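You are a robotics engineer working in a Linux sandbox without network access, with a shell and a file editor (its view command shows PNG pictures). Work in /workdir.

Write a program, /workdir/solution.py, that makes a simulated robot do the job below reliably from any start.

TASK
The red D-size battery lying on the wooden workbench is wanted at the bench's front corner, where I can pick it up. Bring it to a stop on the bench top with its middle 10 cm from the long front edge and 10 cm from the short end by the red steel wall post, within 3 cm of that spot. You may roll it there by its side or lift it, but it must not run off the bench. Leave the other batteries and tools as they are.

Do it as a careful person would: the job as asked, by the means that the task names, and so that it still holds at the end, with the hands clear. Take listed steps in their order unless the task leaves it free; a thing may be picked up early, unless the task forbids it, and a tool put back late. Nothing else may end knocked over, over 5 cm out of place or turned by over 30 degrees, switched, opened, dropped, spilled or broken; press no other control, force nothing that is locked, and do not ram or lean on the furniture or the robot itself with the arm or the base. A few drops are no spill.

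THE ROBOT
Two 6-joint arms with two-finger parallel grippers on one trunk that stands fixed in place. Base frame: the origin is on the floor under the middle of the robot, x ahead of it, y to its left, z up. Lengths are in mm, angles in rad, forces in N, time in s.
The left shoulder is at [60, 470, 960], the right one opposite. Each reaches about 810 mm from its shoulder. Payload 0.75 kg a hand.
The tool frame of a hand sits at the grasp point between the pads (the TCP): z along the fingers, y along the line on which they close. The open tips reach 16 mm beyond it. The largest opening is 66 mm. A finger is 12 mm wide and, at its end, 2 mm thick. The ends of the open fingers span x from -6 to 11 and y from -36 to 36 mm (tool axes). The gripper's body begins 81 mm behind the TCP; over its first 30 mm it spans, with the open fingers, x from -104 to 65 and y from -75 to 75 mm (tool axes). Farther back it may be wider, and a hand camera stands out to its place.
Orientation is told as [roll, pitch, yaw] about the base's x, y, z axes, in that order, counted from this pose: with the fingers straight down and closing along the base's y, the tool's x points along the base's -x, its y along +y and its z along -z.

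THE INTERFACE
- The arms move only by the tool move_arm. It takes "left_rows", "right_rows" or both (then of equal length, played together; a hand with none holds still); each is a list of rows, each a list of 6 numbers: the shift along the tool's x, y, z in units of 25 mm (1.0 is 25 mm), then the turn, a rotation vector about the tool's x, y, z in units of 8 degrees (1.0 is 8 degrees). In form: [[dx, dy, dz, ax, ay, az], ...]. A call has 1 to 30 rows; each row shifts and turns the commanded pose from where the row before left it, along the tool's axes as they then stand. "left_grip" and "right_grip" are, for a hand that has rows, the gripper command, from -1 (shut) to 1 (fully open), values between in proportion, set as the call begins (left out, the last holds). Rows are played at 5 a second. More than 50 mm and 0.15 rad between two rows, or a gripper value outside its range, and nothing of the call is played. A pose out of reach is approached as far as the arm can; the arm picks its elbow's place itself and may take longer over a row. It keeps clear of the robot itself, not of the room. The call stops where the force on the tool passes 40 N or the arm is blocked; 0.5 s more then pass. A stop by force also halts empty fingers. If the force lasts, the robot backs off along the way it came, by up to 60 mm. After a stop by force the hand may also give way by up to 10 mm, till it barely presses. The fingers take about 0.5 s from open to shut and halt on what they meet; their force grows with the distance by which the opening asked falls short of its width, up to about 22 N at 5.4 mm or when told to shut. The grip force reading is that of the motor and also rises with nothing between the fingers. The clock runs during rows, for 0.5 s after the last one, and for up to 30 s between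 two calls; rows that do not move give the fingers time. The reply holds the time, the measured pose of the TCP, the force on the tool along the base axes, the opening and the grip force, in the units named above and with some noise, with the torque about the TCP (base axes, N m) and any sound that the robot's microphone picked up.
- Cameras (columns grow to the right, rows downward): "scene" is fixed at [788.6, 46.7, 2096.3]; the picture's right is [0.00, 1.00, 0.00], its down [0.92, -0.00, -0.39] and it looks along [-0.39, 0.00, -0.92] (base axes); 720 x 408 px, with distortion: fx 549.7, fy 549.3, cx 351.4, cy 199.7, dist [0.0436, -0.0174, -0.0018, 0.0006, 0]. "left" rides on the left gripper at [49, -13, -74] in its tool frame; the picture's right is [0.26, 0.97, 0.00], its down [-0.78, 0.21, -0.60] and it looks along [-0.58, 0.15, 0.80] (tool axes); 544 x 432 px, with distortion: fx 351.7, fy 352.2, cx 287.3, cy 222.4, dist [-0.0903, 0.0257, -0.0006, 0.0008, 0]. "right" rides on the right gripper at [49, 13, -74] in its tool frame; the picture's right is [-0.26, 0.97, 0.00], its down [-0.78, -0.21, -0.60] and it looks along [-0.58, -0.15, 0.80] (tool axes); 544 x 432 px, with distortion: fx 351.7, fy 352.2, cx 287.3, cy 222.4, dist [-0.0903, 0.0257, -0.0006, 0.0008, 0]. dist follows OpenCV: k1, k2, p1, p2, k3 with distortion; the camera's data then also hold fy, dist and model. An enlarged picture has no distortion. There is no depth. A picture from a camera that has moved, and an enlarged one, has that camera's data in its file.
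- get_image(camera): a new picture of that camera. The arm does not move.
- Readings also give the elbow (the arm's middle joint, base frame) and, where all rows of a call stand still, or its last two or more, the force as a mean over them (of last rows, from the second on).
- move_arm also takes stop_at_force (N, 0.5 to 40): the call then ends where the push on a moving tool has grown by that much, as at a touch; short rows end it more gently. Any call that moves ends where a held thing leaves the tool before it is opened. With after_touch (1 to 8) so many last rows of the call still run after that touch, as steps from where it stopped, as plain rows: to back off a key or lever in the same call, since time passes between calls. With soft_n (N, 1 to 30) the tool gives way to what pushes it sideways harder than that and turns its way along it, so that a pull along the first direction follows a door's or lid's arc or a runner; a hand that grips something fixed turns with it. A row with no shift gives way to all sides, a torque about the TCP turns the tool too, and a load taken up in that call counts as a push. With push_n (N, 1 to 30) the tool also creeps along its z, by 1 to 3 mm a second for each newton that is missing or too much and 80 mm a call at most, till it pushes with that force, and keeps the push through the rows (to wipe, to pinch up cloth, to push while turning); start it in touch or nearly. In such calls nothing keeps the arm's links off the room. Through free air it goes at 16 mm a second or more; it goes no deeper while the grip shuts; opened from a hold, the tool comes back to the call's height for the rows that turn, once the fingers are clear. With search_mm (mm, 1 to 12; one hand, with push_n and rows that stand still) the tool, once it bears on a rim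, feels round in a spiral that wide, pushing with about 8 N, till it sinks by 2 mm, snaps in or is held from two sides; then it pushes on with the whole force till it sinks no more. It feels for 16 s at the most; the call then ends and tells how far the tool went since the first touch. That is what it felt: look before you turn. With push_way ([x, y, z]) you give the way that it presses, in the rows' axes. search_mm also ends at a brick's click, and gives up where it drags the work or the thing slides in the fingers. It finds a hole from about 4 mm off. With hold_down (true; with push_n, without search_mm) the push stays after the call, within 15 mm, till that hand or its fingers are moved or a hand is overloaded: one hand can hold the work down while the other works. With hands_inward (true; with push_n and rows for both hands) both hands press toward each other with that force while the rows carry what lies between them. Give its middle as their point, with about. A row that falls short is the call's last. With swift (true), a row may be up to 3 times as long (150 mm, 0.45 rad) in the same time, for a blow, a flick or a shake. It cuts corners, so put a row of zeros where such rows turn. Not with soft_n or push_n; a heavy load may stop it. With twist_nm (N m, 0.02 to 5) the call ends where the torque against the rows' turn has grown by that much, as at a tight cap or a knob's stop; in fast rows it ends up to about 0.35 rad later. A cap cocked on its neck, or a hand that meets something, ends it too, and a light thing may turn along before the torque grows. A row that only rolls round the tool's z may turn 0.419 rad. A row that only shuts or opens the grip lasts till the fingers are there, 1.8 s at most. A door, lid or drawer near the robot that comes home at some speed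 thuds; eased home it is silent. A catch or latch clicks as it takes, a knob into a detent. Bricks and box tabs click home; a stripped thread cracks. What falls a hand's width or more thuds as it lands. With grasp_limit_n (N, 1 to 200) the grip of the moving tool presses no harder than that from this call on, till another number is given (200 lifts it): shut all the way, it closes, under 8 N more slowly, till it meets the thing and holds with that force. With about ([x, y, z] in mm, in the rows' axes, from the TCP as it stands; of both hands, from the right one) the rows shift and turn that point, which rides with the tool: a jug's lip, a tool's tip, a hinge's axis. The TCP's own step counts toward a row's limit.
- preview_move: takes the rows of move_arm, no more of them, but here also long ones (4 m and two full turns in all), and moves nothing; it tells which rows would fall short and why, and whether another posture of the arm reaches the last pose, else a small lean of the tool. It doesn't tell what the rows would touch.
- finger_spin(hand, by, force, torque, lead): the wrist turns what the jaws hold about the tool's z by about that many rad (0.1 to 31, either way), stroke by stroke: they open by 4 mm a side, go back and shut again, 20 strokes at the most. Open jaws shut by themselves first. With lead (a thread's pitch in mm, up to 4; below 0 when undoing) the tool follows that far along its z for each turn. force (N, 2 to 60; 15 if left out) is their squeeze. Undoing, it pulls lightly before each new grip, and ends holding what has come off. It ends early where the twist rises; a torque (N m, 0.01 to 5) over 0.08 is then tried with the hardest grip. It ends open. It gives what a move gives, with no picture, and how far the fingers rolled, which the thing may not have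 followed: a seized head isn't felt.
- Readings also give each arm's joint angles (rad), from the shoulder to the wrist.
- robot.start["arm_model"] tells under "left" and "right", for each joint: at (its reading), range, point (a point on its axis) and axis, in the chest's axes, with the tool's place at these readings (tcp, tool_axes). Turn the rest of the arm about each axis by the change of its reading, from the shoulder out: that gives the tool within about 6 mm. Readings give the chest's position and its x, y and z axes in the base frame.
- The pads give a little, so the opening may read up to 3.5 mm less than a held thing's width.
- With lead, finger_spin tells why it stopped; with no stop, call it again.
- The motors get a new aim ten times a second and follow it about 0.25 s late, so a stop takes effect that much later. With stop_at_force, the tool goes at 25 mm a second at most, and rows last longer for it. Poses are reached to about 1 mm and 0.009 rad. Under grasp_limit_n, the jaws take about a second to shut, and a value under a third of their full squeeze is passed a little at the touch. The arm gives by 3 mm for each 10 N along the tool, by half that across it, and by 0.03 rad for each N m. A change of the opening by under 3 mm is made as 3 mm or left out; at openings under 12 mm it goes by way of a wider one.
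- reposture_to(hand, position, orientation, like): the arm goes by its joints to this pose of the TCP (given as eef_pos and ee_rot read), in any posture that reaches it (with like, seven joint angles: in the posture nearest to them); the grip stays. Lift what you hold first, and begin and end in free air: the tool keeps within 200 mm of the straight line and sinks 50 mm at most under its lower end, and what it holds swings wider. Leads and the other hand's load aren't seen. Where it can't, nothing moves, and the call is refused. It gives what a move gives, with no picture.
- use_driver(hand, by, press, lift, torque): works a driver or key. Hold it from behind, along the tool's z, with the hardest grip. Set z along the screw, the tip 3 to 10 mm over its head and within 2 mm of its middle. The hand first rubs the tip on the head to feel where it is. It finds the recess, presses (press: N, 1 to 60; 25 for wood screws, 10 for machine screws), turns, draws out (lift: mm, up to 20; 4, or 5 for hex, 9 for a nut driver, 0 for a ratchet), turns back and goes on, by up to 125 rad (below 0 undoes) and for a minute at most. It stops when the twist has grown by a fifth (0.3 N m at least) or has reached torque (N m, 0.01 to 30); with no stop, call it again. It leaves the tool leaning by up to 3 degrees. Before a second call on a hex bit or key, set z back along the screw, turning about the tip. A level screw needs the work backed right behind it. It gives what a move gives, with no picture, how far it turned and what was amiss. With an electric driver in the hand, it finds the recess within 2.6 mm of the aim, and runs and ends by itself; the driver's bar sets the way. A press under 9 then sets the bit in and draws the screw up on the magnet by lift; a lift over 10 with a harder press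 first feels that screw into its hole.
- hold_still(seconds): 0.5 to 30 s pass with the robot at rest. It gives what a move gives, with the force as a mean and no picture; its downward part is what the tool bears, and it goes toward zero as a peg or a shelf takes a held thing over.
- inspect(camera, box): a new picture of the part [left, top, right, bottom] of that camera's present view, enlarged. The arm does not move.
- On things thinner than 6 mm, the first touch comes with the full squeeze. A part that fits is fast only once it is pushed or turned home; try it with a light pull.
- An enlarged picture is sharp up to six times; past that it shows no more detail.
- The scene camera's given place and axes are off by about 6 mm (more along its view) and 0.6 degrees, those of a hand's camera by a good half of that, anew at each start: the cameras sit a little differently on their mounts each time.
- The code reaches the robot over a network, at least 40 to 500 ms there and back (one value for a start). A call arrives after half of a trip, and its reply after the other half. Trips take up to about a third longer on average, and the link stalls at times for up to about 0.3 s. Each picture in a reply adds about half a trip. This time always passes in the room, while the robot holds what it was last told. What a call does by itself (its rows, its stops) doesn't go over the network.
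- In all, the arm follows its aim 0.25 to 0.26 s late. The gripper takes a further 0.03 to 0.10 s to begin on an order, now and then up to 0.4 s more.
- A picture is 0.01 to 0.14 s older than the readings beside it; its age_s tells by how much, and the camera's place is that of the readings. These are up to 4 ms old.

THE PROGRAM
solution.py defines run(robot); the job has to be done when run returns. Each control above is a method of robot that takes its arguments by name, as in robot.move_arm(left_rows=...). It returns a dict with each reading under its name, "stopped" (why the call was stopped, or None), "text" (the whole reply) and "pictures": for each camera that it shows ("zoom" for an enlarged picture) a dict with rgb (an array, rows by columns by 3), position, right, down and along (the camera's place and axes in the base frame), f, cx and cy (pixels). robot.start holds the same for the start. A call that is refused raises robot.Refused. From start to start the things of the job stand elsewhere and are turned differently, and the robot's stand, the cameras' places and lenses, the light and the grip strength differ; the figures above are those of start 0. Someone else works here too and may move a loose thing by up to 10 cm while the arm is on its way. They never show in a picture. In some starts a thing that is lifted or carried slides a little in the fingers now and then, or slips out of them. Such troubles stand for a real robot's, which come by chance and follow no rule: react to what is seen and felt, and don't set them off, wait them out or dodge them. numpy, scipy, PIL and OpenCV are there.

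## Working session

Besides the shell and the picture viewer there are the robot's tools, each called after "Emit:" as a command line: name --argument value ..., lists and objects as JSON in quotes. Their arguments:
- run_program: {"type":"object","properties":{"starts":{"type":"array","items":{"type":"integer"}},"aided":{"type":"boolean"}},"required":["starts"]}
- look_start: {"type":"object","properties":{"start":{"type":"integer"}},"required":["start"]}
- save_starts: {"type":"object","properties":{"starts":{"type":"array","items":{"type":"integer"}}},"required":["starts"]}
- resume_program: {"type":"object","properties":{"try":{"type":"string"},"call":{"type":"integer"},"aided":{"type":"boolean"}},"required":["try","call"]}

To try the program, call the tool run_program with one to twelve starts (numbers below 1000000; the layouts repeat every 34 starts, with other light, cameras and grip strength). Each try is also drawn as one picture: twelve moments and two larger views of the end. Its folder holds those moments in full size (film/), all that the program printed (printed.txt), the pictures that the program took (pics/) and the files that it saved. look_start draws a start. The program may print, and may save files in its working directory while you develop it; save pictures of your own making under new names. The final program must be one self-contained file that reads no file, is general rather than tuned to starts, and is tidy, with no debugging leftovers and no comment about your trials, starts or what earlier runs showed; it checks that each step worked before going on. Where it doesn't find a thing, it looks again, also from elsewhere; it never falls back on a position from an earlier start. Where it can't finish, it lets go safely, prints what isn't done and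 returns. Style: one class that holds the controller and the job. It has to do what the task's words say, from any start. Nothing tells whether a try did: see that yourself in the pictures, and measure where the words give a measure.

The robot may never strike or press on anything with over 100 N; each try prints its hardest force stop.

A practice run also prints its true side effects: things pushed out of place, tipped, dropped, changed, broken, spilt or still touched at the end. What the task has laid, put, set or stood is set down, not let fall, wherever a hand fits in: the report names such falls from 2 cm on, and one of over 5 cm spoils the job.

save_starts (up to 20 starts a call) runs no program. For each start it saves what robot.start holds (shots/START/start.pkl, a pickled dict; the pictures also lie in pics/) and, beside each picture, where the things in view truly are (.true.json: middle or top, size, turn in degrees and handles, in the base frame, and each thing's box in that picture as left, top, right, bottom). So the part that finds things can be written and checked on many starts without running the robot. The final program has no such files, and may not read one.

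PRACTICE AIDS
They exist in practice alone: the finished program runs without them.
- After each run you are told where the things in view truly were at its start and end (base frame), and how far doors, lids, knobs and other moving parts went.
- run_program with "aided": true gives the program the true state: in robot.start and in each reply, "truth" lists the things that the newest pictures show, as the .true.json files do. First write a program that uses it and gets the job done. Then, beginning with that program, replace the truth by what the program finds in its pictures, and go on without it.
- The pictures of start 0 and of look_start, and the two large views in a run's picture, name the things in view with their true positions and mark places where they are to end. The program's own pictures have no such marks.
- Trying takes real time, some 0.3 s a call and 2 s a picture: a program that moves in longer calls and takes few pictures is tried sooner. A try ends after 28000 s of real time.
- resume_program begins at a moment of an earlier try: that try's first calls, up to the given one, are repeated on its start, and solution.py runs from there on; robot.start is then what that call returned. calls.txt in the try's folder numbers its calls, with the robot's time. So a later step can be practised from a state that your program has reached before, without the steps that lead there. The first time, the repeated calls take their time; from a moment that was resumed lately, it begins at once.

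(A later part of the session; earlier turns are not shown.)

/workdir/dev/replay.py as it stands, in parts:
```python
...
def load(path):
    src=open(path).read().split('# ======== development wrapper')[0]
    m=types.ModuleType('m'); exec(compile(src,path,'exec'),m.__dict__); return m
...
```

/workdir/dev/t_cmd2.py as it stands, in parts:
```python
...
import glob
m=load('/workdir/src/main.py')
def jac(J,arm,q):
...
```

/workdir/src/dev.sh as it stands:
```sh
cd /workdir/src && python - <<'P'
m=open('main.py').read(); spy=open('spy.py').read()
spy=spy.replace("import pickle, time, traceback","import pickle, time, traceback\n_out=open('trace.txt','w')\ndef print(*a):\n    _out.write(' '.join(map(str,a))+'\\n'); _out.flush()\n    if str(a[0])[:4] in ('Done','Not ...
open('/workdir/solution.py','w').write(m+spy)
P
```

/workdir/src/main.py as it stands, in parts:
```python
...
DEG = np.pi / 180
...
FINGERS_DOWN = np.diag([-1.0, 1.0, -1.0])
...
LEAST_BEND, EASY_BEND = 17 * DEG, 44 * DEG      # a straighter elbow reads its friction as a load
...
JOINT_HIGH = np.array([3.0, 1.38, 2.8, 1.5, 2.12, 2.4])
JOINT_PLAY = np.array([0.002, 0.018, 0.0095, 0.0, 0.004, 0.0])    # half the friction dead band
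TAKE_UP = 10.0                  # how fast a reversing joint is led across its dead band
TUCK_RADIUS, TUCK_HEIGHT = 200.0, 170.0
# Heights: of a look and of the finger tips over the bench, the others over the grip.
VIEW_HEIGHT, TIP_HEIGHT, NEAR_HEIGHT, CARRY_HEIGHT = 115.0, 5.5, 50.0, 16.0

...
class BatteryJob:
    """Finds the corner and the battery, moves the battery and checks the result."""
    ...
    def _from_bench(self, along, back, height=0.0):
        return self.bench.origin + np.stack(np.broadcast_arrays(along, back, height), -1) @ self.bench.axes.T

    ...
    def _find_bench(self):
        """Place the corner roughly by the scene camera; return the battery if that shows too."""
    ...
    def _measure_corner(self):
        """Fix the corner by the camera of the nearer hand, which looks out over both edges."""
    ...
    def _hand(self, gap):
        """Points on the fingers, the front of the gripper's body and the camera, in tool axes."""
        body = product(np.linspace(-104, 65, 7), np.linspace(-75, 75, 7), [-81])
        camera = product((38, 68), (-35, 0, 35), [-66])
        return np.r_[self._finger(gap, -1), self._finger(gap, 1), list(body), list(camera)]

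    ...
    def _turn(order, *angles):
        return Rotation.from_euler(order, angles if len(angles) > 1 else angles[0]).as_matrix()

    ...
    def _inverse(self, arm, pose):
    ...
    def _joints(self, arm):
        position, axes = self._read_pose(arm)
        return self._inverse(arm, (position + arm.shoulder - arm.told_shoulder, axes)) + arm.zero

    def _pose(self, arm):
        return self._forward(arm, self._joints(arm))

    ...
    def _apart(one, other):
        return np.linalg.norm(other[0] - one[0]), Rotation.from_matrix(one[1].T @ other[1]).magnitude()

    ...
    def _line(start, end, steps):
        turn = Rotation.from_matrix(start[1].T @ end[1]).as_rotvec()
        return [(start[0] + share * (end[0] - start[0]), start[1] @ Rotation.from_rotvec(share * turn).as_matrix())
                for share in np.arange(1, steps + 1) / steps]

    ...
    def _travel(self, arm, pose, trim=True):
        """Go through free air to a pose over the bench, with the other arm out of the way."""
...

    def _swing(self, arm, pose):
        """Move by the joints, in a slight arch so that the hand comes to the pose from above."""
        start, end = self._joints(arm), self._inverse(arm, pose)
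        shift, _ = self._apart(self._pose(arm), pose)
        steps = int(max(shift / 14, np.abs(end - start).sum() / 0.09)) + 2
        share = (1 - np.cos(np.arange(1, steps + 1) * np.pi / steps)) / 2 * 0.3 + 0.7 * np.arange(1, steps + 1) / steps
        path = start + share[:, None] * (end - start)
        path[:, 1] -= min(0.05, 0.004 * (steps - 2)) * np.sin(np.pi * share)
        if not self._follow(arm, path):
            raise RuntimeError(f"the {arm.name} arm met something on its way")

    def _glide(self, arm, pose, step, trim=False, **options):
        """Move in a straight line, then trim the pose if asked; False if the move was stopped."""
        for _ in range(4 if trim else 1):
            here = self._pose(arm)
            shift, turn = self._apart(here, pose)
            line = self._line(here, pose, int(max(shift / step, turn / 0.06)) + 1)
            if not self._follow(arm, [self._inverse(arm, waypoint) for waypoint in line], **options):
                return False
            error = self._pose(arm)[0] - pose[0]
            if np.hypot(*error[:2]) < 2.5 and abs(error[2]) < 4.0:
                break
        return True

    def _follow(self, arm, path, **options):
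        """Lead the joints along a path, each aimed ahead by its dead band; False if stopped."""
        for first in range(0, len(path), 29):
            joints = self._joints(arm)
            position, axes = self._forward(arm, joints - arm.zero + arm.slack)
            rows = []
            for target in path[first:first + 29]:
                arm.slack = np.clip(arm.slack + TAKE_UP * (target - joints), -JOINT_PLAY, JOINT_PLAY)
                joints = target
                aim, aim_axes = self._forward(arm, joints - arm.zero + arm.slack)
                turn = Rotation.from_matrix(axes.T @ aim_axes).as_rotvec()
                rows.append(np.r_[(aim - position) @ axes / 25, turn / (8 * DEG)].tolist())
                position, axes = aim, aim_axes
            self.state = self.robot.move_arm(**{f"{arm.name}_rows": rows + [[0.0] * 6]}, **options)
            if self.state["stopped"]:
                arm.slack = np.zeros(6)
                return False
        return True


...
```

View /workdir/dev/a.png

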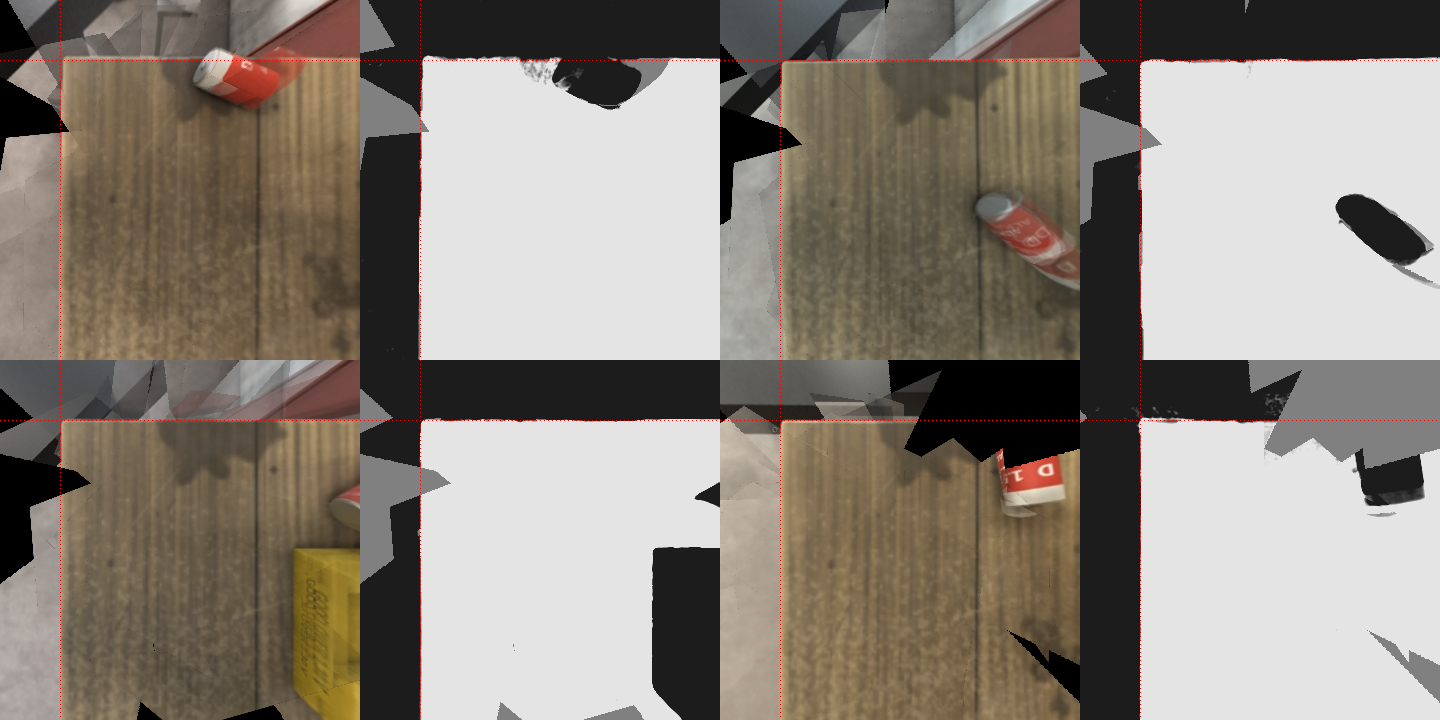

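```bash
cd /workdir/dev && cat > t_slack2.py <<'P'
import pickle,numpy as np
np.set_printoptions(suppress=True,precision=2,linewidth=200)
A=pickle.load(open('slack.pkl','rb')); D=np.degrees
for j,play in ((1,1.03),(2,.54),(4,.23)):
    ds=np.array([D(a['s1']-a['s0'])[j] for a in A]); e=np.array([D(a['q']-a['path'][-1])[j] for a in A]); w=np.array([D(a['path'][-1]-a['q0'])[j] for a in A]); r=np.array([a['r'] for a in A])
    print('joint',j)
    for lab,mk in (('rev-',ds<-1.6*play),('part-',(ds<-.3*play)&(ds>=-1.6*play)),('same-',(abs(ds)<=.3*play)&(w<0)),('same+',(abs(ds)<=.3*play)&(w>0)),('part+',(ds>.3*play)&(ds<=1.6*play)),('rev+',ds>1.6*play)):
        out=f'  {lab:6s}'
        for lo,hi in ((0,1),(1,4),(4,99)):
            for far in (0,1):
                k=mk&(abs(w)>=lo)&(abs(w)<hi)&((r>500)==far)
                out+=f' | {k.sum():3d} {e[k].mean():5.2f}±{e[k].std():4.2f}' if k.any() else ' |'+' '*15
        print(out)
z=np.array([a['dz'][2] for a in A]); print(len(A),z.std(),np.percentile(z,[1,5,50,95,99]))
for run in sorted({(a['run'],a['arm']) for a in A}):
    B=[a for a in A if (a['run'],a['arm'])==run]
    if len(B)<12: continue
    out=[]
    for j,play in ((1,1.03),(2,.54)):
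        ds=np.array([D(a['s1']-a['s0'])[j] for a in B]); e=np.array([D(a['q']-a['path'][-1])[j] for a in B]); k=-(ds@e)/(ds@ds); out+=[play*(1+k),e.std(),(e+k*ds).std()]
    print(run,len(B),np.array(out))
P
python t_slack2.py
```

```text
joint 1
  rev-   |   3  0.02±0.09 |   7  0.31±0.09 |   2 -0.13±0.35 |   2  0.48±0.34 |   8 -0.59±0.63 |   6  0.18±0.30
  part-  |   1  0.22±0.00 |  10  0.02±0.34 |   3  0.09±0.14 |   4  0.78±0.23 |  15 -0.55±0.34 |   5  0.34±0.41
  same-  |   1  0.30±0.00 |  20  0.05±0.30 |   9 -0.04±0.22 |  10  0.04±0.34 |   5 -0.93±0.62 |   3 -0.00±0.32
  same+  |  11 -0.04±0.16 |  36  0.08±0.22 |  12  0.03±0.20 |  18 -0.04±0.38 |   5  0.00±0.27 |   5  0.12±0.40
  part+  |   1 -0.16±0.00 |   7 -0.06±0.11 |   2  0.05±0.01 |   1 -0.24±0.00 |                |   1  0.38±0.00
  rev+   |  16  0.59±0.55 |   7 -0.34±0.10 |   2  0.81±0.23 |   4 -0.04±0.65 |   6  0.39±0.13 |   4 -0.04±0.25
joint 2
  rev-   |  13 -0.21±0.22 |  15 -0.68±0.49 |   4 -0.16±0.18 |  11 -0.37±0.57 |   5 -0.41±0.21 |  12 -0.68±0.65
  part-  |                |   2  0.14±0.37 |                |   1  0.35±0.00 |   3  0.18±0.26 |   4 -0.43±0.58
  same-  |   7 -0.04±0.26 |   4 -0.01±0.43 |   5 -0.22±0.25 |  13 -0.10±0.61 |   7  0.01±0.51 |   3 -0.11±0.60
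  same+  |   3  0.16±0.11 |  11  0.07±0.61 |  12  0.02±0.27 |  12  0.09±0.48 |  10  0.10±0.43 |   5  0.36±0.29
  part+  |   1 -0.04±0.00 |   2 -0.24±0.01 |   3  0.27±0.14 |   3 -0.36±0.68 |  12  0.44±0.18 |               
  rev+   |   3  0.14±0.21 |  11  0.30±0.35 |   6  0.52±0.38 |  23  0.41±0.53 |   8  0.52±0.27 |  18  0.37±0.63
joint 4
  rev-   |   3 -0.10±0.10 |  13 -0.03±0.29 |   9 -0.16±0.29 |  19 -0.16±0.43 |   5 -0.23±0.31 |  16  0.01±0.59
  part-  |   1 -0.00±0.00 |   2  0.81±0.11 |   3 -0.40±0.09 |                |   2 -0.14±0.01 |               
  same-  |   2  0.00±0.18 |  13 -0.11±0.42 |  11 -0.06±0.22 |  13 -0.06±0.41 |  10  0.13±0.24 |  13 -0.14±0.39
  same+  |  14  0.17±0.19 |   9  0.27±0.34 |   2 -0.28±0.03 |   2 -0.25±0.10 |   8 -0.18±0.35 |   2  0.29±0.47
  part+  |   2 -0.08±0.10 |   1 -0.50±0.00 |   2 -0.29±0.08 |                |  10 -0.10±0.23 |   6  0.06±0.39
  rev+   |   1 -0.02±0.00 |  18  0.31±0.43 |  10  0.05±0.20 |  13  0.24±0.28 |   7 -0.01±0.54 |  10  0.28±0.45
252 3.359305564902249 [-9.4  -5.77 -0.27  4.81  8.17]
('/010_start13', 'right') 18 [0.89 0.5  0.47 0.33 0.8  0.74]
('/010_start17', 'right') 32 [1.17 0.39 0.37 0.22 0.73 0.52]
('/010_start23', 'left') 20 [0.8  0.5  0.38 0.4  0.37 0.32]
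('s/008_start0', 'left') 38 [1.09 0.33 0.32 0.27 0.61 0.44]
('s/008_start2', 'left') 16 [0.87 0.34 0.28 0.42 0.36 0.32]
('s/008_start5', 'right') 24 [1.1  0.49 0.48 0.36 0.6  0.52]
('s/010_start1', 'left') 34 [1.15 0.4  0.39 0.38 0.52 0.46]
('s/010_start2', 'left') 19 [0.87 0.32 0.25 0.43 0.26 0.22]
('s/010_start3', 'left') 14 [0.62 0.68 0.51 0.35 0.57 0.49]
('s/010_start3', 'right') 20 [0.92 0.56 0.55 0.33 0.63 0.58]
```

```bash
cd /workdir/dev && cat > t_slack3.py <<'P'
import pickle,numpy as np
np.set_printoptions(suppress=True,precision=2,linewidth=200)
A=pickle.load(open('slack.pkl','rb')); D=np.degrees
P=[(a,b) for a,b in zip(A,A[1:]) if a['run']==b['run'] and a['arm']==b['arm'] and np.allclose(a['s1'],b['s0'])]
for j in (0,1,2,3,4,5):
    E=lambda a:D(a['q']-a['path'][-1])[j]
    e0=np.array([E(a) for a,b in P]); e1=np.array([E(b) for a,b in P]); ds=np.array([D(b['s1']-b['s0'])[j] for a,b in P]); ds0=np.array([D(a['s1']-a['s0'])[j] for a,b in P]); r=np.array([b['r'] for a,b in P])/520-1
    s0=np.array([D(b['s0'])[j] for a,b in P]); over=e0*np.sign(s0)>0
    X=np.c_[e0*over,e0*~over,ds,ds*r,ds0]; c=np.linalg.lstsq(X,e1,rcond=None)[0]; print(j,len(P),c,e1.std().round(2),(e1-X@c).std().round(2))
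P
python t_slack3.py
```

```text
0 192 [-0.09 -0.23  0.23 -0.28  0.11] 0.12 0.11
1 192 [ 0.04 -0.26 -0.03 -0.78 -0.02] 0.42 0.35
2 192 [-0.13 -0.47  0.42  0.19  0.1 ] 0.6 0.49
3 192 [ 0.   -0.06  0.    0.    0.  ] 0.19 0.19
4 192 [-0.18 -0.37  0.25  0.86  0.05] 0.42 0.39
5 192 [ 0.   -0.12  0.    0.    0.  ] 0.26 0.26
```

```bash
cd /workdir && python - <<'P'
p='src/main.py'; s=open(p).read()
def rep(a,b,n=1):
    global s
    assert s.count(a)==n,(a,s.count(a)); s=s.replace(a,b)
rep('''JOINT_PLAY = np.array([0.002, 0.018, 0.0095, 0.0, 0.004, 0.0])    # half the friction dead band
''','''JOINT_PLAY = np.array([0.0016, 0.004, 0.0058, 0.0, 0.003, 0.0])    # half the friction dead band
PLAY_PER_REACH = np.array([0.0, 2.7e-5, 0.0, 0.0, 0.0, 0.0])        # it grows with the load
''')
rep('''                arm.slack = np.clip(arm.slack + TAKE_UP * (target - joints), -JOINT_PLAY, JOINT_PLAY)
''','''                play = JOINT_PLAY + PLAY_PER_REACH * np.hypot(*(position - arm.shoulder)[:2])
                arm.slack = np.clip(arm.slack + TAKE_UP * (target - joints), -play, play)
''')
a=s.index('    def _swing(self'); b=s.index('    def _follow(self')
s=s[:a]+'''    def _swing(self, arm, pose):
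        """Move by the joints, in a slight arch so that the hand comes to the pose from above."""
        def arch():
            start, end = self._joints(arm), self._inverse(arm, pose)
            shift, _ = self._apart(self._pose(arm), pose)
            steps = int(max(shift / 14, np.abs(end - start).sum() / 0.09)) + 2
            time = np.arange(1, steps + 1) / steps
            share = 0.7 * time + 0.3 * np.sin(time * np.pi / 2) ** 2
            path = start + share[:, None] * (end - start)
            path[:, 1] -= min(0.05, 0.004 * (steps - 2)) * np.sin(np.pi * share)
            return path

        if not self._drive(arm, arch):
            raise RuntimeError(f"the {arm.name} arm met something on its way")

    def _glide(self, arm, pose, step, trim=False, **options):
        """Move in a straight line, then trim the pose if asked; False if the move was stopped."""
        def line():
            shift, turn = self._apart(self._pose(arm), pose)
            steps = int(max(shift / step, turn / 0.06)) + 1
            return [self._inverse(arm, waypoint) for waypoint in self._line(self._pose(arm), pose, steps)]

        for _ in range(4 if trim else 1):
            if not self._drive(arm, line, **options):
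                return False
            error = self._pose(arm)[0] - pose[0]
            if np.hypot(*error[:2]) < 2.5 and -4.5 < error[2] < 2.5:
                break
        return True

    def _drive(self, arm, make_path, **options):
        """Follow a path; go on after a force stop only if a nearly straight arm was still moving."""
        for _ in range(12):
            elbow = self._joints(arm)[2]
            if self._follow(arm, make_path(), **options):
                return True
            bend = self._joints(arm)[2]
            if "limit" not in self.state["stopped"] or bend > EASY_BEND + 4 * DEG or abs(bend - elbow) < 1.5 * DEG:
                break
        return False

'''+s[b:]
rep("115.0, 5.5, 50.0, 16.0","115.0, 4.0, 50.0, 18.0")
open(p,'w').write(s)
P
sh src/dev.sh; cat >> solution.py <<'P'
def run(robot):
    import builtins
    J=BatteryJob(robot); b=J._find_bench(); J._measure_corner(); arm=J.wood_views[0].arm
    builtins.print('level',J.bench.origin[2],np.degrees(arm.zero).round(2),arm.mount[:3])
    for tilt,off in ((0,(70,70)),(30,(100,90)),(45,(130,80))):
        place=J._from_bench(*off); out=J._turn('Z',np.arctan2(*(place-arm.shoulder)[1::-1])); R=out@J._turn('Y',-tilt*DEG)@FINGERS_DOWN
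        low=lambda:(J._pose(arm)[0]+J._hand(66)@J._pose(arm)[1].T)[:,2].min()-J.bench.origin[2]
        J._travel(arm,(place+[0,0,80],R)); J._glide(arm,(place+[0,0,38],R),6); J._glide(arm,(place+[0,0,29],R),3)
        for i in range(5):
            ok=J._glide(arm,(J._pose(arm)[0]-[0,0,4.5],R),1.5)
            builtins.print(tilt,ok,'low %.1f'%low(),J.state[arm.name+'_force'],end=' | ')
        builtins.print()
        J._glide(arm,(place+[0,0,80],R),6)
P
```

```text
(no output)
```

Emit:
run_program --starts '[17,0,2]' --aided true

```text
start 17: the program ran to its end; ended at 130 s after 52 calls; force stops 0; side effects: none; picture: runs/012_start17/film.png
truly, at the start (base frame, mm): d-size battery middle [468.0, -28.0, 946.0], turned -158.0 degrees; battery tester minus contact middle [672.0, 32.0, 957.0], slid to -0.0 (shut 0.0, open 8.0)
truly, at the end (base frame, mm): d-size battery middle [468.0, -28.0, 946.0], turned -158.0 degrees; battery tester minus contact middle [672.0, 32.0, 957.0], slid to -0.0 (shut 0.0, open 8.0); battery tester middle [715.0, 21.0, 948.0], turned -45.0 degrees; battery tester test button middle [773.0, 5.0, 967.0], slid to -0.0 (shut 0.0, open 4.0); left nail middle [905.0, -99.0, 1001.0], slid to 0.0 (shut 0.0, open 26.0)
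truly, parts that move: battery tester minus contact slides from 0 (shut) to 8 (open) mm: -0 at the start, -0 to -0 on the way, -0 at the end; battery tester test button slides from 0 (shut) to 4 (open) mm: -0 at the start, -0 to -0 on the way, -0 at the end; left nail slides from 0 (shut) to 26 (open) mm: 0 at the start, 0 to 0 on the way, 0 at the end
level 928.2176332254925 [0.  0.  0.1 3.1 2.3 3.6] [ 4.5  2.1 -6.9]
0 True low 9.3 [1.8, 1.6, 5.9] | 0 True low 3.8 [2.6, 2.3, 5.9] | 0 True low 0.1 [-6.7, -5.7, 2.5] | 0 True low 0.1 [15.0, 14.1, 7.2] | 0 True low -0.2 [1.9, 1.8, 16.4] | 
30 True low 3.3 [1.4, 1.4, 6.5] | 30 True low -0.1 [0.3, 1.3, 5.8] | 30 True low -0.9 [-3.7, -1.5, 11.3] | 30 True low -0.9 [0.5, 0.6, 17.5] | 30 True low -1.1 [-8.7, -5.9, 15.5] | 
45 True low 5.8 [1.0, 0.4, 6.6] | 45 True low 1.4 [1.5, 1.4, 7.4] | 45 True low -1.0 [-3.2, -2.4, 9.2] | 45 True low -1.2 [-2.1, -1.7, 13.4] | 45 True low -1.2 [-15.8, -15.7, 9.1] |

start 0: the program ran to its end; ended at 131 s after 52 calls; force stops 0; side effects: none; picture: runs/012_start0/film.png
truly, at the start (base frame, mm): d-size battery middle [568.0, 152.0, 946.0], turned -88.0 degrees; battery tester minus contact middle [642.0, 102.0, 957.0], slid to -0.0 (shut 0.0, open 8.0); battery tester middle [684.0, 91.0, 948.0], turned -45.0 degrees
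truly, at the end (base frame, mm): d-size battery middle [568.0, 152.0, 946.0], turned -88.0 degrees; battery tester minus contact middle [642.0, 102.0, 957.0], slid to -0.0 (shut 0.0, open 8.0); battery tester middle [684.0, 91.0, 948.0], turned -45.0 degrees; battery tester test button middle [742.0, 75.0, 967.0], slid to -0.0 (shut 0.0, open 4.0); left nail middle [834.0, -28.0, 1001.0], slid to 0.0 (shut 0.0, open 26.0)
truly, parts that move: battery tester minus contact slides from 0 (shut) to 8 (open) mm: -0 at the start, -0 to -0 on the way, -0 at the end; battery tester test button slides from 0 (shut) to 4 (open) mm: -0 at the start, -0 to -0 on the way, -0 at the end; left nail slides from 0 (shut) to 26 (open) mm: 0 at the start, 0 to 0 on the way, 0 at the end
level 929.1767980852111 [ 0.  -0.1 -0.1  2.2  3.4  2.6] [-6.8  5.3  7.5]
0 True low 3.9 [12.2, 19.1, 4.0] | 0 True low 3.5 [8.9, 11.7, 2.4] | 0 True low -0.2 [7.6, 11.5, 9.6] | 0 True low -0.4 [-9.6, -12.5, 5.5] | 0 True low -0.3 [-7.5, -11.0, 6.3] | 
30 True low 3.4 [-0.6, -1.6, 3.2] | 30 True low -0.5 [2.3, 3.9, 5.2] | 30 True low -0.7 [2.1, 0.6, 5.0] | 30 True low -0.9 [-1.6, -0.5, 10.4] | 30 True low -1.0 [-10.1, -12.3, 10.4] | 
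45 True low 6.3 [1.7, 5.0, 6.5] | 45 True low 2.2 [1.0, 2.6, 6.8] | 45 True low -0.7 [1.3, 2.5, 7.2] | 45 True low -1.1 [-0.3, 1.9, 12.0] | 45 True low -1.2 [-14.3, -14.1, 9.1] |

start 2: the program ran to its end; ended at 120 s after 52 calls; force stops 0; side effects: none; picture: runs/012_start2/film.png
truly, at the start (base frame, mm): d-size battery middle [409.0, 265.0, 946.0], turned 63.0 degrees; battery tester minus contact middle [431.0, 353.0, 957.0], slid to -0.0 (shut 0.0, open 8.0); battery tester middle [470.0, 375.0, 948.0], turned 0.0 degrees; d-size battery middle [370.0, 551.0, 950.0], turned 0.0 degrees; battery tester test button middle [522.0, 405.0, 967.0], slid to -0.0 (shut 0.0, open 4.0); d-size battery middle [370.0, 606.0, 950.0], turned 0.0 degrees; battery tray middle [408.0, 583.0, 937.0], turned -90.0 degrees; d-size battery middle [445.0, 606.0, 950.0], turned 0.0 degrees; left nail middle [660.0, 520.0, 1001.0], slid to 0.0 (shut 0.0, open 26.0); flat battery tub middle [410.0, 740.0, 955.0], turned -90.0 degrees; nailing block middle [730.0, 520.0, 962.0], turned 0.0 degrees
truly, at the end (base frame, mm): d-size battery middle [411.0, 267.0, 946.0], turned 61.0 degrees; battery tester minus contact middle [431.0, 353.0, 957.0], slid to -0.0 (shut 0.0, open 8.0); battery tester middle [470.0, 375.0, 948.0], turned 0.0 degrees; battery tester test button middle [522.0, 405.0, 967.0], slid to -0.0 (shut 0.0, open 4.0); d-size battery middle [370.0, 551.0, 950.0], turned 0.0 degrees; battery tray middle [408.0, 583.0, 937.0], turned -90.0 degrees; d-size battery middle [370.0, 606.0, 950.0], turned 0.0 degrees; d-size battery middle [445.0, 606.0, 950.0], turned 0.0 degrees
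truly, parts that move: battery tester minus contact slides from 0 (shut) to 8 (open) mm: -0 at the start, -0 to -0 on the way, -0 at the end; battery tester test button slides from 0 (shut) to 4 (open) mm: -0 at the start, -0 to -0 on the way, -0 at the end; left nail slides from 0 (shut) to 26 (open) mm: 0 at the start, 0 to 0 on the way, 0 at the end
level 931.1682525988014 [ 0.  -0.2 -0.1 -2.9 -1.1 -1.4] [-5.4  1.6 -2.6]
0 True low 6.5 [2.3, -1.9, 6.1] | 0 True low 3.5 [2.4, -1.4, 6.9] | 0 True low -0.7 [1.2, -0.7, 7.4] | 0 True low -1.1 [6.0, -5.7, 18.3] | 0 True low -1.0 [2.7, -5.8, 21.6] | 
30 True low 4.9 [0.6, 1.4, 7.4] | 30 True low -0.7 [0.0, 1.6, 6.1] | 30 True low -1.5 [-2.6, -0.7, 16.1] | 30 True low -1.6 [-7.5, 2.9, 21.7] | 30 True low -1.5 [-20.7, 14.2, 17.5] | 
45 True low 6.0 [1.7, -0.4, 7.2] | 45 True low 4.6 [1.4, -0.2, 9.3] | 45 True low 4.0 [-8.0, 4.4, 5.9] | 45 True low 3.0 [-4.4, 6.5, 8.3] | 45 True low 2.3 [1.7, -3.2, 18.0] |
```

```bash
cd /workdir && sh src/dev.sh; grep -h "_fit_hand" runs/010_start17/trace.txt runs/010_start2/trace.txt
```

```text
[ 28    75s cpu 2.5] _fit_hand right True zero [ 0.  -0.1 -0.2  3.1  2.6  3.4] mount [ 3.9  2.3 -7.8] [0.  0.3 0.2] shoulder [0. 0. 0.] level 932.5
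[ 25    61s cpu 2.0] _fit_hand left True zero [ 0.  -0.2 -0.  -2.9 -1.2 -1.3] mount [-5.5  1.6 -2.5] [-0.  -0.2 -0.1] shoulder [0. 0. 0.] level 930.6
```

Emit:
run_program --starts '[21,29,30,11,26,16]' --aided true

```text
start 21: the program ran to its end; ended at 150 s after 65 calls; force stops 0; side effects: none; picture: runs/013_start21/film.png
truly, at the start (base frame, mm): d-size battery middle [548.0, 60.0, 946.0], turned 58.0 degrees; battery tester minus contact middle [598.0, -12.0, 957.0], slid to -0.0 (shut 0.0, open 8.0); battery tester middle [641.0, -24.0, 948.0], turned -45.0 degrees
truly, at the end (base frame, mm): d-size battery middle [404.0, -120.0, 946.0], turned 58.0 degrees
truly, parts that move: battery tester minus contact slides from 0 (shut) to 8 (open) mm: -0 at the start, -0 to -0 on the way, -0 at the end; battery tester test button slides from 0 (shut) to 4 (open) mm: -0 at the start, -0 to -0 on the way, -0 at the end; left nail slides from 0 (shut) to 26 (open) mm: 0 at the start, 0 to 0 on the way, 0 at the end; middle nail slides from 0 (shut) to 26 (open) mm: 0 at the start, 0 to 0 on the way, 0 at the end
Done: the battery rests 3 mm from the spot; the hands are clear.

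start 29: the program ran to its end; ended at 160 s after 71 calls; force stops 0; side effects: none; picture: runs/013_start29/film.png
truly, at the start (base frame, mm): d-size battery middle [512.0, 8.0, 946.0], turned 176.0 degrees; battery tester minus contact middle [616.0, 18.0, 957.0], slid to -0.0 (shut 0.0, open 8.0); battery tester middle [658.0, 6.0, 948.0], turned -45.0 degrees
truly, at the end (base frame, mm): d-size battery middle [440.0, -161.0, 946.0], turned -174.0 degrees
truly, parts that move: battery tester minus contact slides from 0 (shut) to 8 (open) mm: -0 at the start, -0 to -0 on the way, -0 at the end; battery tester test button slides from 0 (shut) to 4 (open) mm: -0 at the start, -0 to -0 on the way, -0 at the end; left nail slides from 0 (shut) to 26 (open) mm: 0 at the start, 0 to 0 on the way, 0 at the end; middle nail slides from 0 (shut) to 26 (open) mm: 0 at the start, 0 to 0 on the way, 0 at the end
Done: the battery rests 4 mm from the spot; the hands are clear.

start 30: the program ran to its end; ended at 158 s after 60 calls; force stops 0; side effects: none; picture: runs/013_start30/film.png
truly, at the start (base frame, mm): d-size battery middle [506.0, -58.0, 946.0], turned 153.0 degrees; battery tester minus contact middle [626.0, 7.0, 957.0], slid to -0.0 (shut 0.0, open 8.0); battery tester middle [669.0, -4.0, 948.0], turned -45.0 degrees
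truly, at the end (base frame, mm): d-size battery middle [372.0, -84.0, 946.0], turned 160.0 degrees
truly, parts that move: battery tester minus contact slides from 0 (shut) to 8 (open) mm: -0 at the start, -0 to -0 on the way, -0 at the end; battery tester test button slides from 0 (shut) to 4 (open) mm: -0 at the start, -0 to -0 on the way, -0 at the end; left nail slides from 0 (shut) to 26 (open) mm: 0 at the start, 0 to 0 on the way, 0 at the end; right nail slides from 0 (shut) to 26 (open) mm: 0 at the start, 0 to 0 on the way, 0 at the end; middle nail slides from 0 (shut) to 26 (open) mm: 0 at the start, 0 to 0 on the way, 0 at the end
Done: the battery rests 2 mm from the spot; the hands are clear.

start 11: the program ran to its end; ended at 208 s after 79 calls; force stops 0; side effects: none; picture: runs/013_start11/film.png
truly, at the start (base frame, mm): d-size battery middle [542.0, -9.0, 946.0], turned -55.0 degrees; battery tester minus contact middle [622.0, 12.0, 957.0], slid to -0.0 (shut 0.0, open 8.0); battery tester middle [665.0, 0.0, 948.0], turned -45.0 degrees
truly, at the end (base frame, mm): d-size battery middle [438.0, -86.0, 946.0], turned -54.0 degrees
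truly, parts that move: battery tester minus contact slides from 0 (shut) to 8 (open) mm: -0 at the start, -0 to -0 on the way, -0 at the end; battery tester test button slides from 0 (shut) to 4 (open) mm: -0 at the start, -0 to -0 on the way, -0 at the end; left nail slides from 0 (shut) to 26 (open) mm: 0 at the start, 0 to 0 on the way, 0 at the end; middle nail slides from 0 (shut) to 26 (open) mm: 0 at the start, 0 to 0 on the way, 0 at the end
Done: the battery rests 4 mm from the spot; the hands are clear.

start 26: the program ran to its end; ended at 216 s after 83 calls; force stops 0; side effects: none; picture: runs/013_start26/film.png
truly, at the start (base frame, mm): d-size battery middle [535.0, 82.0, 946.0], turned 9.0 degrees; battery tester minus contact middle [599.0, 34.0, 957.0], slid to -0.0 (shut 0.0, open 8.0)
truly, at the end (base frame, mm): d-size battery middle [406.0, -121.0, 946.0], turned -63.0 degrees
truly, parts that move: battery tester minus contact slides from 0 (shut) to 8 (open) mm: -0 at the start, -0 to -0 on the way, -0 at the end; battery tester test button slides from 0 (shut) to 4 (open) mm: -0 at the start, -0 to -0 on the way, -0 at the end; left nail slides from 0 (shut) to 26 (open) mm: 0 at the start, 0 to 0 on the way, 0 at the end
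Done: the battery rests 1 mm from the spot; the hands are clear.

start 16: the program ran to its end; ended at 241 s after 85 calls; force stops 0; side effects: none; picture: runs/013_start16/film.png
truly, at the start (base frame, mm): d-size battery middle [480.0, -67.0, 946.0], turned -32.0 degrees; battery tester minus contact middle [593.0, -17.0, 957.0], slid to -0.0 (shut 0.0, open 8.0); battery tester middle [636.0, -29.0, 948.0], turned -45.0 degrees; battery tester test button middle [694.0, -45.0, 967.0], slid to -0.0 (shut 0.0, open 4.0); d-size battery middle [690.0, 166.0, 950.0], turned -45.0 degrees
truly, at the end (base frame, mm): d-size battery middle [403.0, -124.0, 946.0], turned -61.0 degrees
truly, parts that move: battery tester minus contact slides from 0 (shut) to 8 (open) mm: -0 at the start, -0 to -0 on the way, -0 at the end; battery tester test button slides from 0 (shut) to 4 (open) mm: -0 at the start, -0 to -0 on the way, -0 at the end; left nail slides from 0 (shut) to 26 (open) mm: 0 at the start, 0 to 0 on the way, 0 at the end
Done: the battery rests 5 mm from the spot; the hands are clear.
```

```bash
cd /workdir; python dev/score.py 013; for s in 21 29 16; do echo "== $s"; grep -v "_set_gap\|_match_grain" runs/013_start$s/trace.txt | cut -c1-190; done
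```

```text
013_start11 yaw -45.0 from [120. 227.] 350 to  [101.  99.] MISS 1 grips 1 ['rT', 'lT'] calls 80 stops 0 | Done: the battery rests 4 mm from the spot; the hands are cl
013_start16 yaw -45.0 from [117. 192.] 13 to  [103.  97.] MISS 4 grips 1 ['rT', 'lT'] calls 86 stops 2 | Done: the battery rests 5 mm from the spot; the hands are cl
013_start21 yaw -45.0 from [ 75. 329.] 103 to  [101. 100.] MISS 1 grips 1 ['rT'] calls 66 stops 0 | Done: the battery rests 3 mm from the spot; the hands are cl
013_start26 yaw -45.0 from [ 51. 336.] 54 to  [103. 101.] MISS 3 grips 1 ['rT', 'lT'] calls 84 stops 2 | Done: the battery rests 1 mm from the spot; the hands are cl
013_start29 yaw -45.0 from [ 36. 268.] 221 to  [105.  98.] MISS 6 grips 2 ['rT'] calls 72 stops 1 | Done: the battery rests 4 mm from the spot; the hands are cl
013_start30 yaw -45.0 from [179. 216.] 198 to  [102. 103.] MISS 4 grips 1 ['rT'] calls 61 stops 1 | Done: the battery rests 2 mm from the spot; the hands are cl
== 21
[  4    10s cpu 0.2] _battery_in scene [542.4  52.5 955.5] uv [ 75.7 329.9  35.5] yaw 58 fit 0.21 white 323 truth (array([548.,  60., 946.]), 58.0)
[  4    10s cpu 0.6] _find_bench [ 251.1 -121.6  939. ] -45.0 {'scene': array([0.2, 0.2], dtype=float32)}
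[ 28    75s cpu 2.5] _fit_hand right True zero [ 0.   0.1 -0.3  4.4  1.  -0.4] mount [-0.2  0.1  0.5] [ 0.2 -0.1 -0.1] shoulder [0. 0. 0.] level 930.1
[ 28    75s cpu 3.4] _measure_corner [ 253.7 -113.8  930.1] -43.5 shift [ 2.6  7.8 -8.9] goal [ 395.1 -110.1  930.1]
[ 28    75s cpu 0.6] _plan right cost 47 gap 44 tilt 46 roll -8 skew 0 grip [538.4  52.7 956.6] q [49.2 60.4 32.7 -9.2 41.3  1. ] place [97.8 90.1 26.5] via [ 94.8 203.4  44.5]
[ 31    88s cpu 0.2] _battery_in right [532.2  76.6 946.4] uv [ 71.  329.8  16.3] yaw 60 fit 0.41 white 295 truth (array([548.,  60., 946.]), 58.0)
[ 31    88s cpu 0.7] _plan right cost 50 gap 44 tilt 46 roll -8 skew 0 grip [525.9  68.6 956.6] q [50.6 61.6 30.4 -7.9 42.2 -0.8] place [98.2 90.  26.5] via [ 85.  204.9  44.5]
[ 33    92s cpu 0.2] _battery_in right None
[ 35    96s cpu 0.2] _battery_in right None
[ 37    99s cpu 0.2] _battery_in right [485.5  -7.3 946.8] uv [ 94.8 236.8  16.7] yaw 60 fit 0.23 white 347 truth (array([499., -22., 947.]), 58.0)
[ 37    99s cpu 0.7] _plan right cost 9 gap 66.0 tilt 30 roll 0 skew 0 grip [485.5  -7.3 953.4] q [ 45.1  49.7  46.3   8.9  55.1 -18. ] place [100.  100.   23.4] via [ 97.4 168.4  41.4]
[ 39   103s cpu 0.2] _battery_in right [485.   -7.9 947. ] uv [ 94.9 236.   16.9] yaw 60 fit 0.22 white 285 truth (array([499., -22., 947.]), 58.0)
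[ 39   103s cpu 0.8] _plan right cost 4 gap 66.0 tilt 30 roll 0 skew 0 grip [485.   -7.9 953.4] q [ 45.   49.5  46.7   9.   55.  -18.2] place [100.  100.   23.4] via [ 97.4 168.   41.4]
[ 40   106s cpu 0.0] _glide True to h=61 err [-0.4 -1.2 -1.7] 0.4 gap 66.1
[ 41   109s cpu 0.0] _glide True to h=33 err [-0.1 -0.3 -0.4] 0.1 gap 66.1
[ 42   110s cpu 0.0] _glide True to h=23 err [ 0.1  0.8 -0.1] 0.2 gap 66.1
[ 45   115s cpu 0.0] _glide True to h=41 err [1.3 0.1 2. ] 0.3 gap 32.2
[ 47   119s cpu 0.0] _glide True to h=41 err [-0.6 -0.6  0. ] 0.5 gap 32.2
[ 48   122s cpu 0.0] _glide True to h=41 err [1.4 1.1 1.6] 0.5 gap 32.2
[ 49   124s cpu 0.0] _glide True to h=32 err [ 0.9 -0.7  0.7] 0.5 gap 32.2
[ 50   126s cpu 0.0] _glide True to h=22 err [-0.5  0.4  2.1] 0.4 gap 32.2
[ 59   139s cpu 0.0] _glide True to h=71 err [-0.2  0.6  2.4] 0.2 gap 66.1
[ 60   139s cpu 0.2] _battery_in right [ 392.4 -108.7  946.4] uv [97.1 99.2 16.3] yaw 60 fit 0.21 white 311 truth (array([ 404., -120.,  946.]), 58.0)
[ 62   142s cpu 0.2] _battery_in right [ 392.4 -108.7  946.4] uv [97.1 99.1 16.3] yaw 60 fit 0.21 white 318 truth (array([ 404., -120.,  946.]), 58.0)
[ 65   149s cpu 0.2] _battery_in scene [ 401.9 -119.3  946.6] uv [111.3  98.   16.5] yaw 58 fit 0.18 white 378 truth (array([ 404., -120.,  946.]), 58.0)
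Done: the battery rests 3 mm from the spot; the hands are clear.
== 29
[  5    14s cpu 0.2] _battery_in scene [517.2   7.5 951.2] uv [ 34.7 265.3  31.2] yaw 176 fit 0.20 white 472 truth (array([512.,   8., 946.]), 176.0)
[  5    14s cpu 0.5] _find_bench [ 306.6 -153.2  934.7] -45.0 {'scene': array([0.1, 0.2], dtype=float32)}
[ 26    69s cpu 2.7] _fit_hand right True zero [ 0.   0.2  0.2 -3.2 -1.2 -2.7] mount [ 0.1  5.  -2.7] [-0.  -0.2 -0.1] shoulder [0. 0. 0.] level 929.1
[ 26    69s cpu 3.5] _measure_corner [ 308.6 -163.2  929.1] -46.0 shift [ 1.9 -9.9 -5.6] goal [ 450.  -165.6  929.1]
[ 26    69s cpu 0.9] _plan right cost 29 gap 54 tilt 46 roll 8 skew 0 grip [519.   -4.  956.3] q [ 53.7  52.4  47.6 -38.7  48.7  70.3] place [101.1  98.8  27.3] via [110.9 185.5  45.3]
[ 29    82s cpu 0.3] _battery_in right [523.5  -2.2 945.5] uv [ 33.5 266.4  16.4] yaw 174 fit 0.22 white 297 truth (array([512.,   8., 946.]), 176.0)
[ 29    82s cpu 0.8] _plan right cost 29 gap 54 tilt 46 roll 8 skew 0 grip [523.3  -3.8 956.3] q [ 53.7  54.   44.7 -39.1  51.   71.4] place [101.   98.8  27.3] via [113.7 188.8  45.3]
[ 32    90s cpu 0.2] _battery_in right [524.7  -3.1 945.3] uv [ 35.  266.7  16.3] yaw 175 fit 0.41 white 298 truth (array([512.,   8., 946.]), 176.0)
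[ 32    90s cpu 0.9] _plan right cost 24 gap 54 tilt 46 roll 8 skew 0 grip [524.5  -4.7 956.3] q [ 53.5  53.8  45.  -38.8  50.5  70.9] place [101.1  98.8  27.3] via [115.2 189.   45.3]
[ 34    94s cpu 0.0] _glide True to h=65 err [-1.1 -0.4  2. ] 0.2 gap 54.0
[ 35    97s cpu 0.0] _glide True to h=37 err [-0.3  0.6 -0.3] 0.2 gap 54.0
[ 36    98s cpu 0.0] _glide True to h=27 err [ 0.3 -0.4 -1.1] 0.3 gap 54.0
[ 39   102s cpu 0.0] _glide True to h=45 err [0.6 1.6 0.6] 0.5 gap 31.2
   !! 40 stopped in row 6 (right hand): the held thing left the tool; the commanded pose is now the measured one 
[ 40   105s cpu 0.0] _glide False to h=45 err [-1.5 70.9  7.6] 0.9 gap 0.0
[ 41   108s cpu 0.0] _glide True to h=103 err [-0.6 -0.9 -3.4] 0.6 gap 0.0
[ 43   110s cpu 0.6] _battery_in right [526.1 -17.3 945.7] uv [ 46.2 257.8  16.6] yaw 184 fit 0.31 white 274 truth (array([515.,  -7., 947.]), -175.0)
[ 43   110s cpu 0.9] _plan right cost 19 gap 66.0 tilt 45 roll 0 skew 0 grip [526.1 -17.3 952.2] q [ 53.7  55.7  41.9 -40.2  57.1  64.7] place [100.  100.   23.1] via [ 73.1 178.9  41.1]
[ 45   114s cpu 0.1] _battery_in right [527.9 -17.7 945.2] uv [ 47.7 258.8  16.2] yaw 183 fit 0.42 white 325 truth (array([515.,  -7., 947.]), -175.0)
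[ 45   114s cpu 0.8] _plan right cost 14 gap 66.0 tilt 45 roll 0 skew 0 grip [527.9 -17.7 952.2] q [ 53.6  56.   41.2 -40.1  57.4  64.7] place [100.  100.   23.1] via [ 73.8 179.4  41.1]
[ 46   117s cpu 0.0] _glide True to h=61 err [-0.5  0.1 -0.3] 0.3 gap 65.7
[ 47   119s cpu 0.0] _glide True to h=33 err [0.2 0.9 1.1] 0.4 gap 65.7
[ 48   121s cpu 0.0] _glide True to h=23 err [ 0.3 -0.7 -0.2] 0.2 gap 65.7
[ 50   123s cpu 0.0] _glide True to h=41 err [-0.1 -0.8  0.7] 0.6 gap 31.9
[ 51   126s cpu 0.0] _glide True to h=41 err [-0.6  2.  -2.8] 0.5 gap 31.7
[ 52   129s cpu 0.0] _glide True to h=41 err [ 0.8 -1.   2.1] 0.7 gap 31.7
[ 53   131s cpu 0.0] _glide True to h=32 err [ 0.4 -1.4  1.1] 0.3 gap 31.7
[ 54   133s cpu 0.0] _glide True to h=21 err [ 0.4 -0.   3.4] 0.2 gap 31.7
[ 55   134s cpu 0.0] _glide True to h=21 err [1.  0.7 2.8] 0.8 gap 31.5
[ 64   146s cpu 0.0] _glide True to h=68 err [ 1.2 -1.   1.4] 0.5 gap 65.9
[ 65   146s cpu 0.2] _battery_in right [ 449.4 -169.9  945. ] uv [102.7  96.7  15.9] yaw 185 fit 0.50 white 314 truth (array([ 440., -161.,  946.]), -174.0)
[ 67   149s cpu 0.2] _battery_in right [ 449.5 -169.9  945. ] uv [102.7  96.7  15.9] yaw 185 fit 0.50 white 303 truth (array([ 440., -161.,  946.]), -174.0)
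[ 71   160s cpu 0.2] _battery_in scene [ 447.5 -169.8  945.6] uv [101.3  95.4  16.5] yaw 187 fit 0.22 white 476 truth (array([ 440., -161.,  946.]), -174.0)
Done: the battery rests 4 mm from the spot; the hands are clear.
== 16
[  5    16s cpu 0.1] _battery_in scene [489.2 -70.9 948.4] uv [119.7 193.1  28.4] yaw 327 fit 0.17 white 305 truth (array([480., -67., 946.]), -32.0)
[  5    16s cpu 0.5] _find_bench [ 274.1 -129.5  931.9] -43.5 {'scene': array([0.2, 0.2], dtype=float32)}
[ 26    76s cpu 2.3] _fit_hand right True zero [ 0.  -0.   0.1  2.3 -1.7 -2.1] mount [-5.3  0.7  0.8] [-0.3  0.3 -0. ] shoulder [0. 0. 0.] level 928.5
[ 26    76s cpu 3.1] _measure_corner [ 266.2 -115.4  928.5] -44.5 shift [-7.9 14.1 -3.4] goal [ 407.6 -114.2  928.5]
[ 26    76s cpu 0.9] _plan left cost 27 gap 66.0 tilt 45 roll 0 skew 0 grip [481.3 -56.8 951.6] q [-56.2  53.7  45.6  25.5  41.1 -37. ] place [100.  100.   23.1] via [106.2 146.3  41.1]
[ 48   144s cpu 6.6] _fit_hand left True zero [ 1.6 -0.7  0.2 -3.5  2.4  0.6] mount [-3.1 -0.3 -1.9] [-0.2  0.1 -0.1] shoulder [ 2.9  5.2 -4.8] level 928.5
[ 50   158s cpu 0.5] _battery_in left [480.6 -59.5 945.4] uv [113.8 190.1  17. ] yaw 328 fit 0.33 white 254 truth (array([480., -67., 946.]), -32.0)
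[ 50   158s cpu 0.8] _plan left cost 17 gap 66.0 tilt 45 roll 0 skew 0 grip [480.6 -59.5 951.6] q [-57.   54.8  42.7  25.5  43.2 -37.1] place [100.  100.   23.1] via [100.4 141.9  41.1]
[ 52   165s cpu 0.6] _battery_in left None
[ 54   172s cpu 0.4] _battery_in left None
[ 56   176s cpu 0.3] _battery_in left [452.1  41.7 945.2] uv [ 22.5 242.3  16.8] yaw 284 fit 0.26 white 323 truth (array([453.,  35., 947.]), -77.0)
[ 56   176s cpu 1.1] _plan left cost 16 gap 66.0 tilt 45 roll 0 skew 0 grip [452.1  41.7 951.6] q [-39.9  36.6  74.5 -42.5  38.   63.1] place [100.  100.   23.1] via [ 99.6 163.9  41.1]
[ 59   190s cpu 0.2] _battery_in left [451.6  41.7 945.1] uv [ 22.1 242.1  16.6] yaw 283 fit 0.34 white 275 truth (array([453.,  35., 947.]), -77.0)
[ 59   190s cpu 1.0] _plan left cost 12 gap 66.0 tilt 45 roll 0 skew 0 grip [451.6  41.7 951.6] q [-39.6  36.9  74.1 -43.2  39.1  64.6] place [100.  100.   23.1] via [ 99.2 163.6  41.1]
[ 60   193s cpu 0.0] _glide True to h=61 err [-0.7 -0.2 -3.8] 0.3 gap 66.0
[ 61   195s cpu 0.0] _glide True to h=33 err [-0.  -0.2  0.6] 0.5 gap 66.0
[ 62   197s cpu 0.0] _glide True to h=23 err [ 1.6  1.  -1.1] 0.5 gap 66.0
[ 64   201s cpu 0.0] _glide True to h=41 err [-1.9  1.1 -4.2] 0.5 gap 32.1
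[ 65   205s cpu 0.0] _glide True to h=41 err [ 1.7  1.2 -2.3] 0.7 gap 32.1
[ 66   208s cpu 0.0] _glide True to h=41 err [ 0.4  0.  -1.6] 0.4 gap 32.1
[ 67   209s cpu 0.0] _glide True to h=30 err [ 1.2 -1.2  2. ] 0.4 gap 32.1
   !! 68 stopped in row 4 (left hand): the force on the tool changed by as much as was asked; the commanded pose now lies on the row's line, as far along as the tool got 
[ 68   211s cpu 0.0] _glide False to h=20 err [-0.3 -1.1  8.2] 0.2 gap 32.1
   !! 69 stopped in row 3 (left hand): the force on the tool changed by as much as was asked; the commanded pose now lies on the row's line, as far along as the tool got 
[ 69   212s cpu 0.0] _glide False to h=20 err [-0.6 -0.7  9.1] 0.5 gap 32.1
[ 78   226s cpu 0.0] _glide True to h=86 err [-0.2  0.9 -9.1] 0.6 gap 66.0
[ 79   226s cpu 0.6] _battery_in left [ 403.1 -116.4  945.3] uv [98.4 95.3 16.8] yaw 299 fit 0.30 white 242 truth (array([ 403., -124.,  946.]), -61.0)
[ 81   230s cpu 0.6] _battery_in left [ 403.2 -116.5  945.2] uv [98.5 95.3 16.8] yaw 299 fit 0.30 white 251 truth (array([ 403., -124.,  946.]), -61.0)
[ 85   240s cpu 0.2] _battery_in scene [ 404.5 -114.2  945. ] uv [97.9 97.8 16.5] yaw 299 fit 0.15 white 280 truth (array([ 403., -124.,  946.]), -61.0)
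Done: the battery rests 5 mm from the spot; the hands are clear.
```

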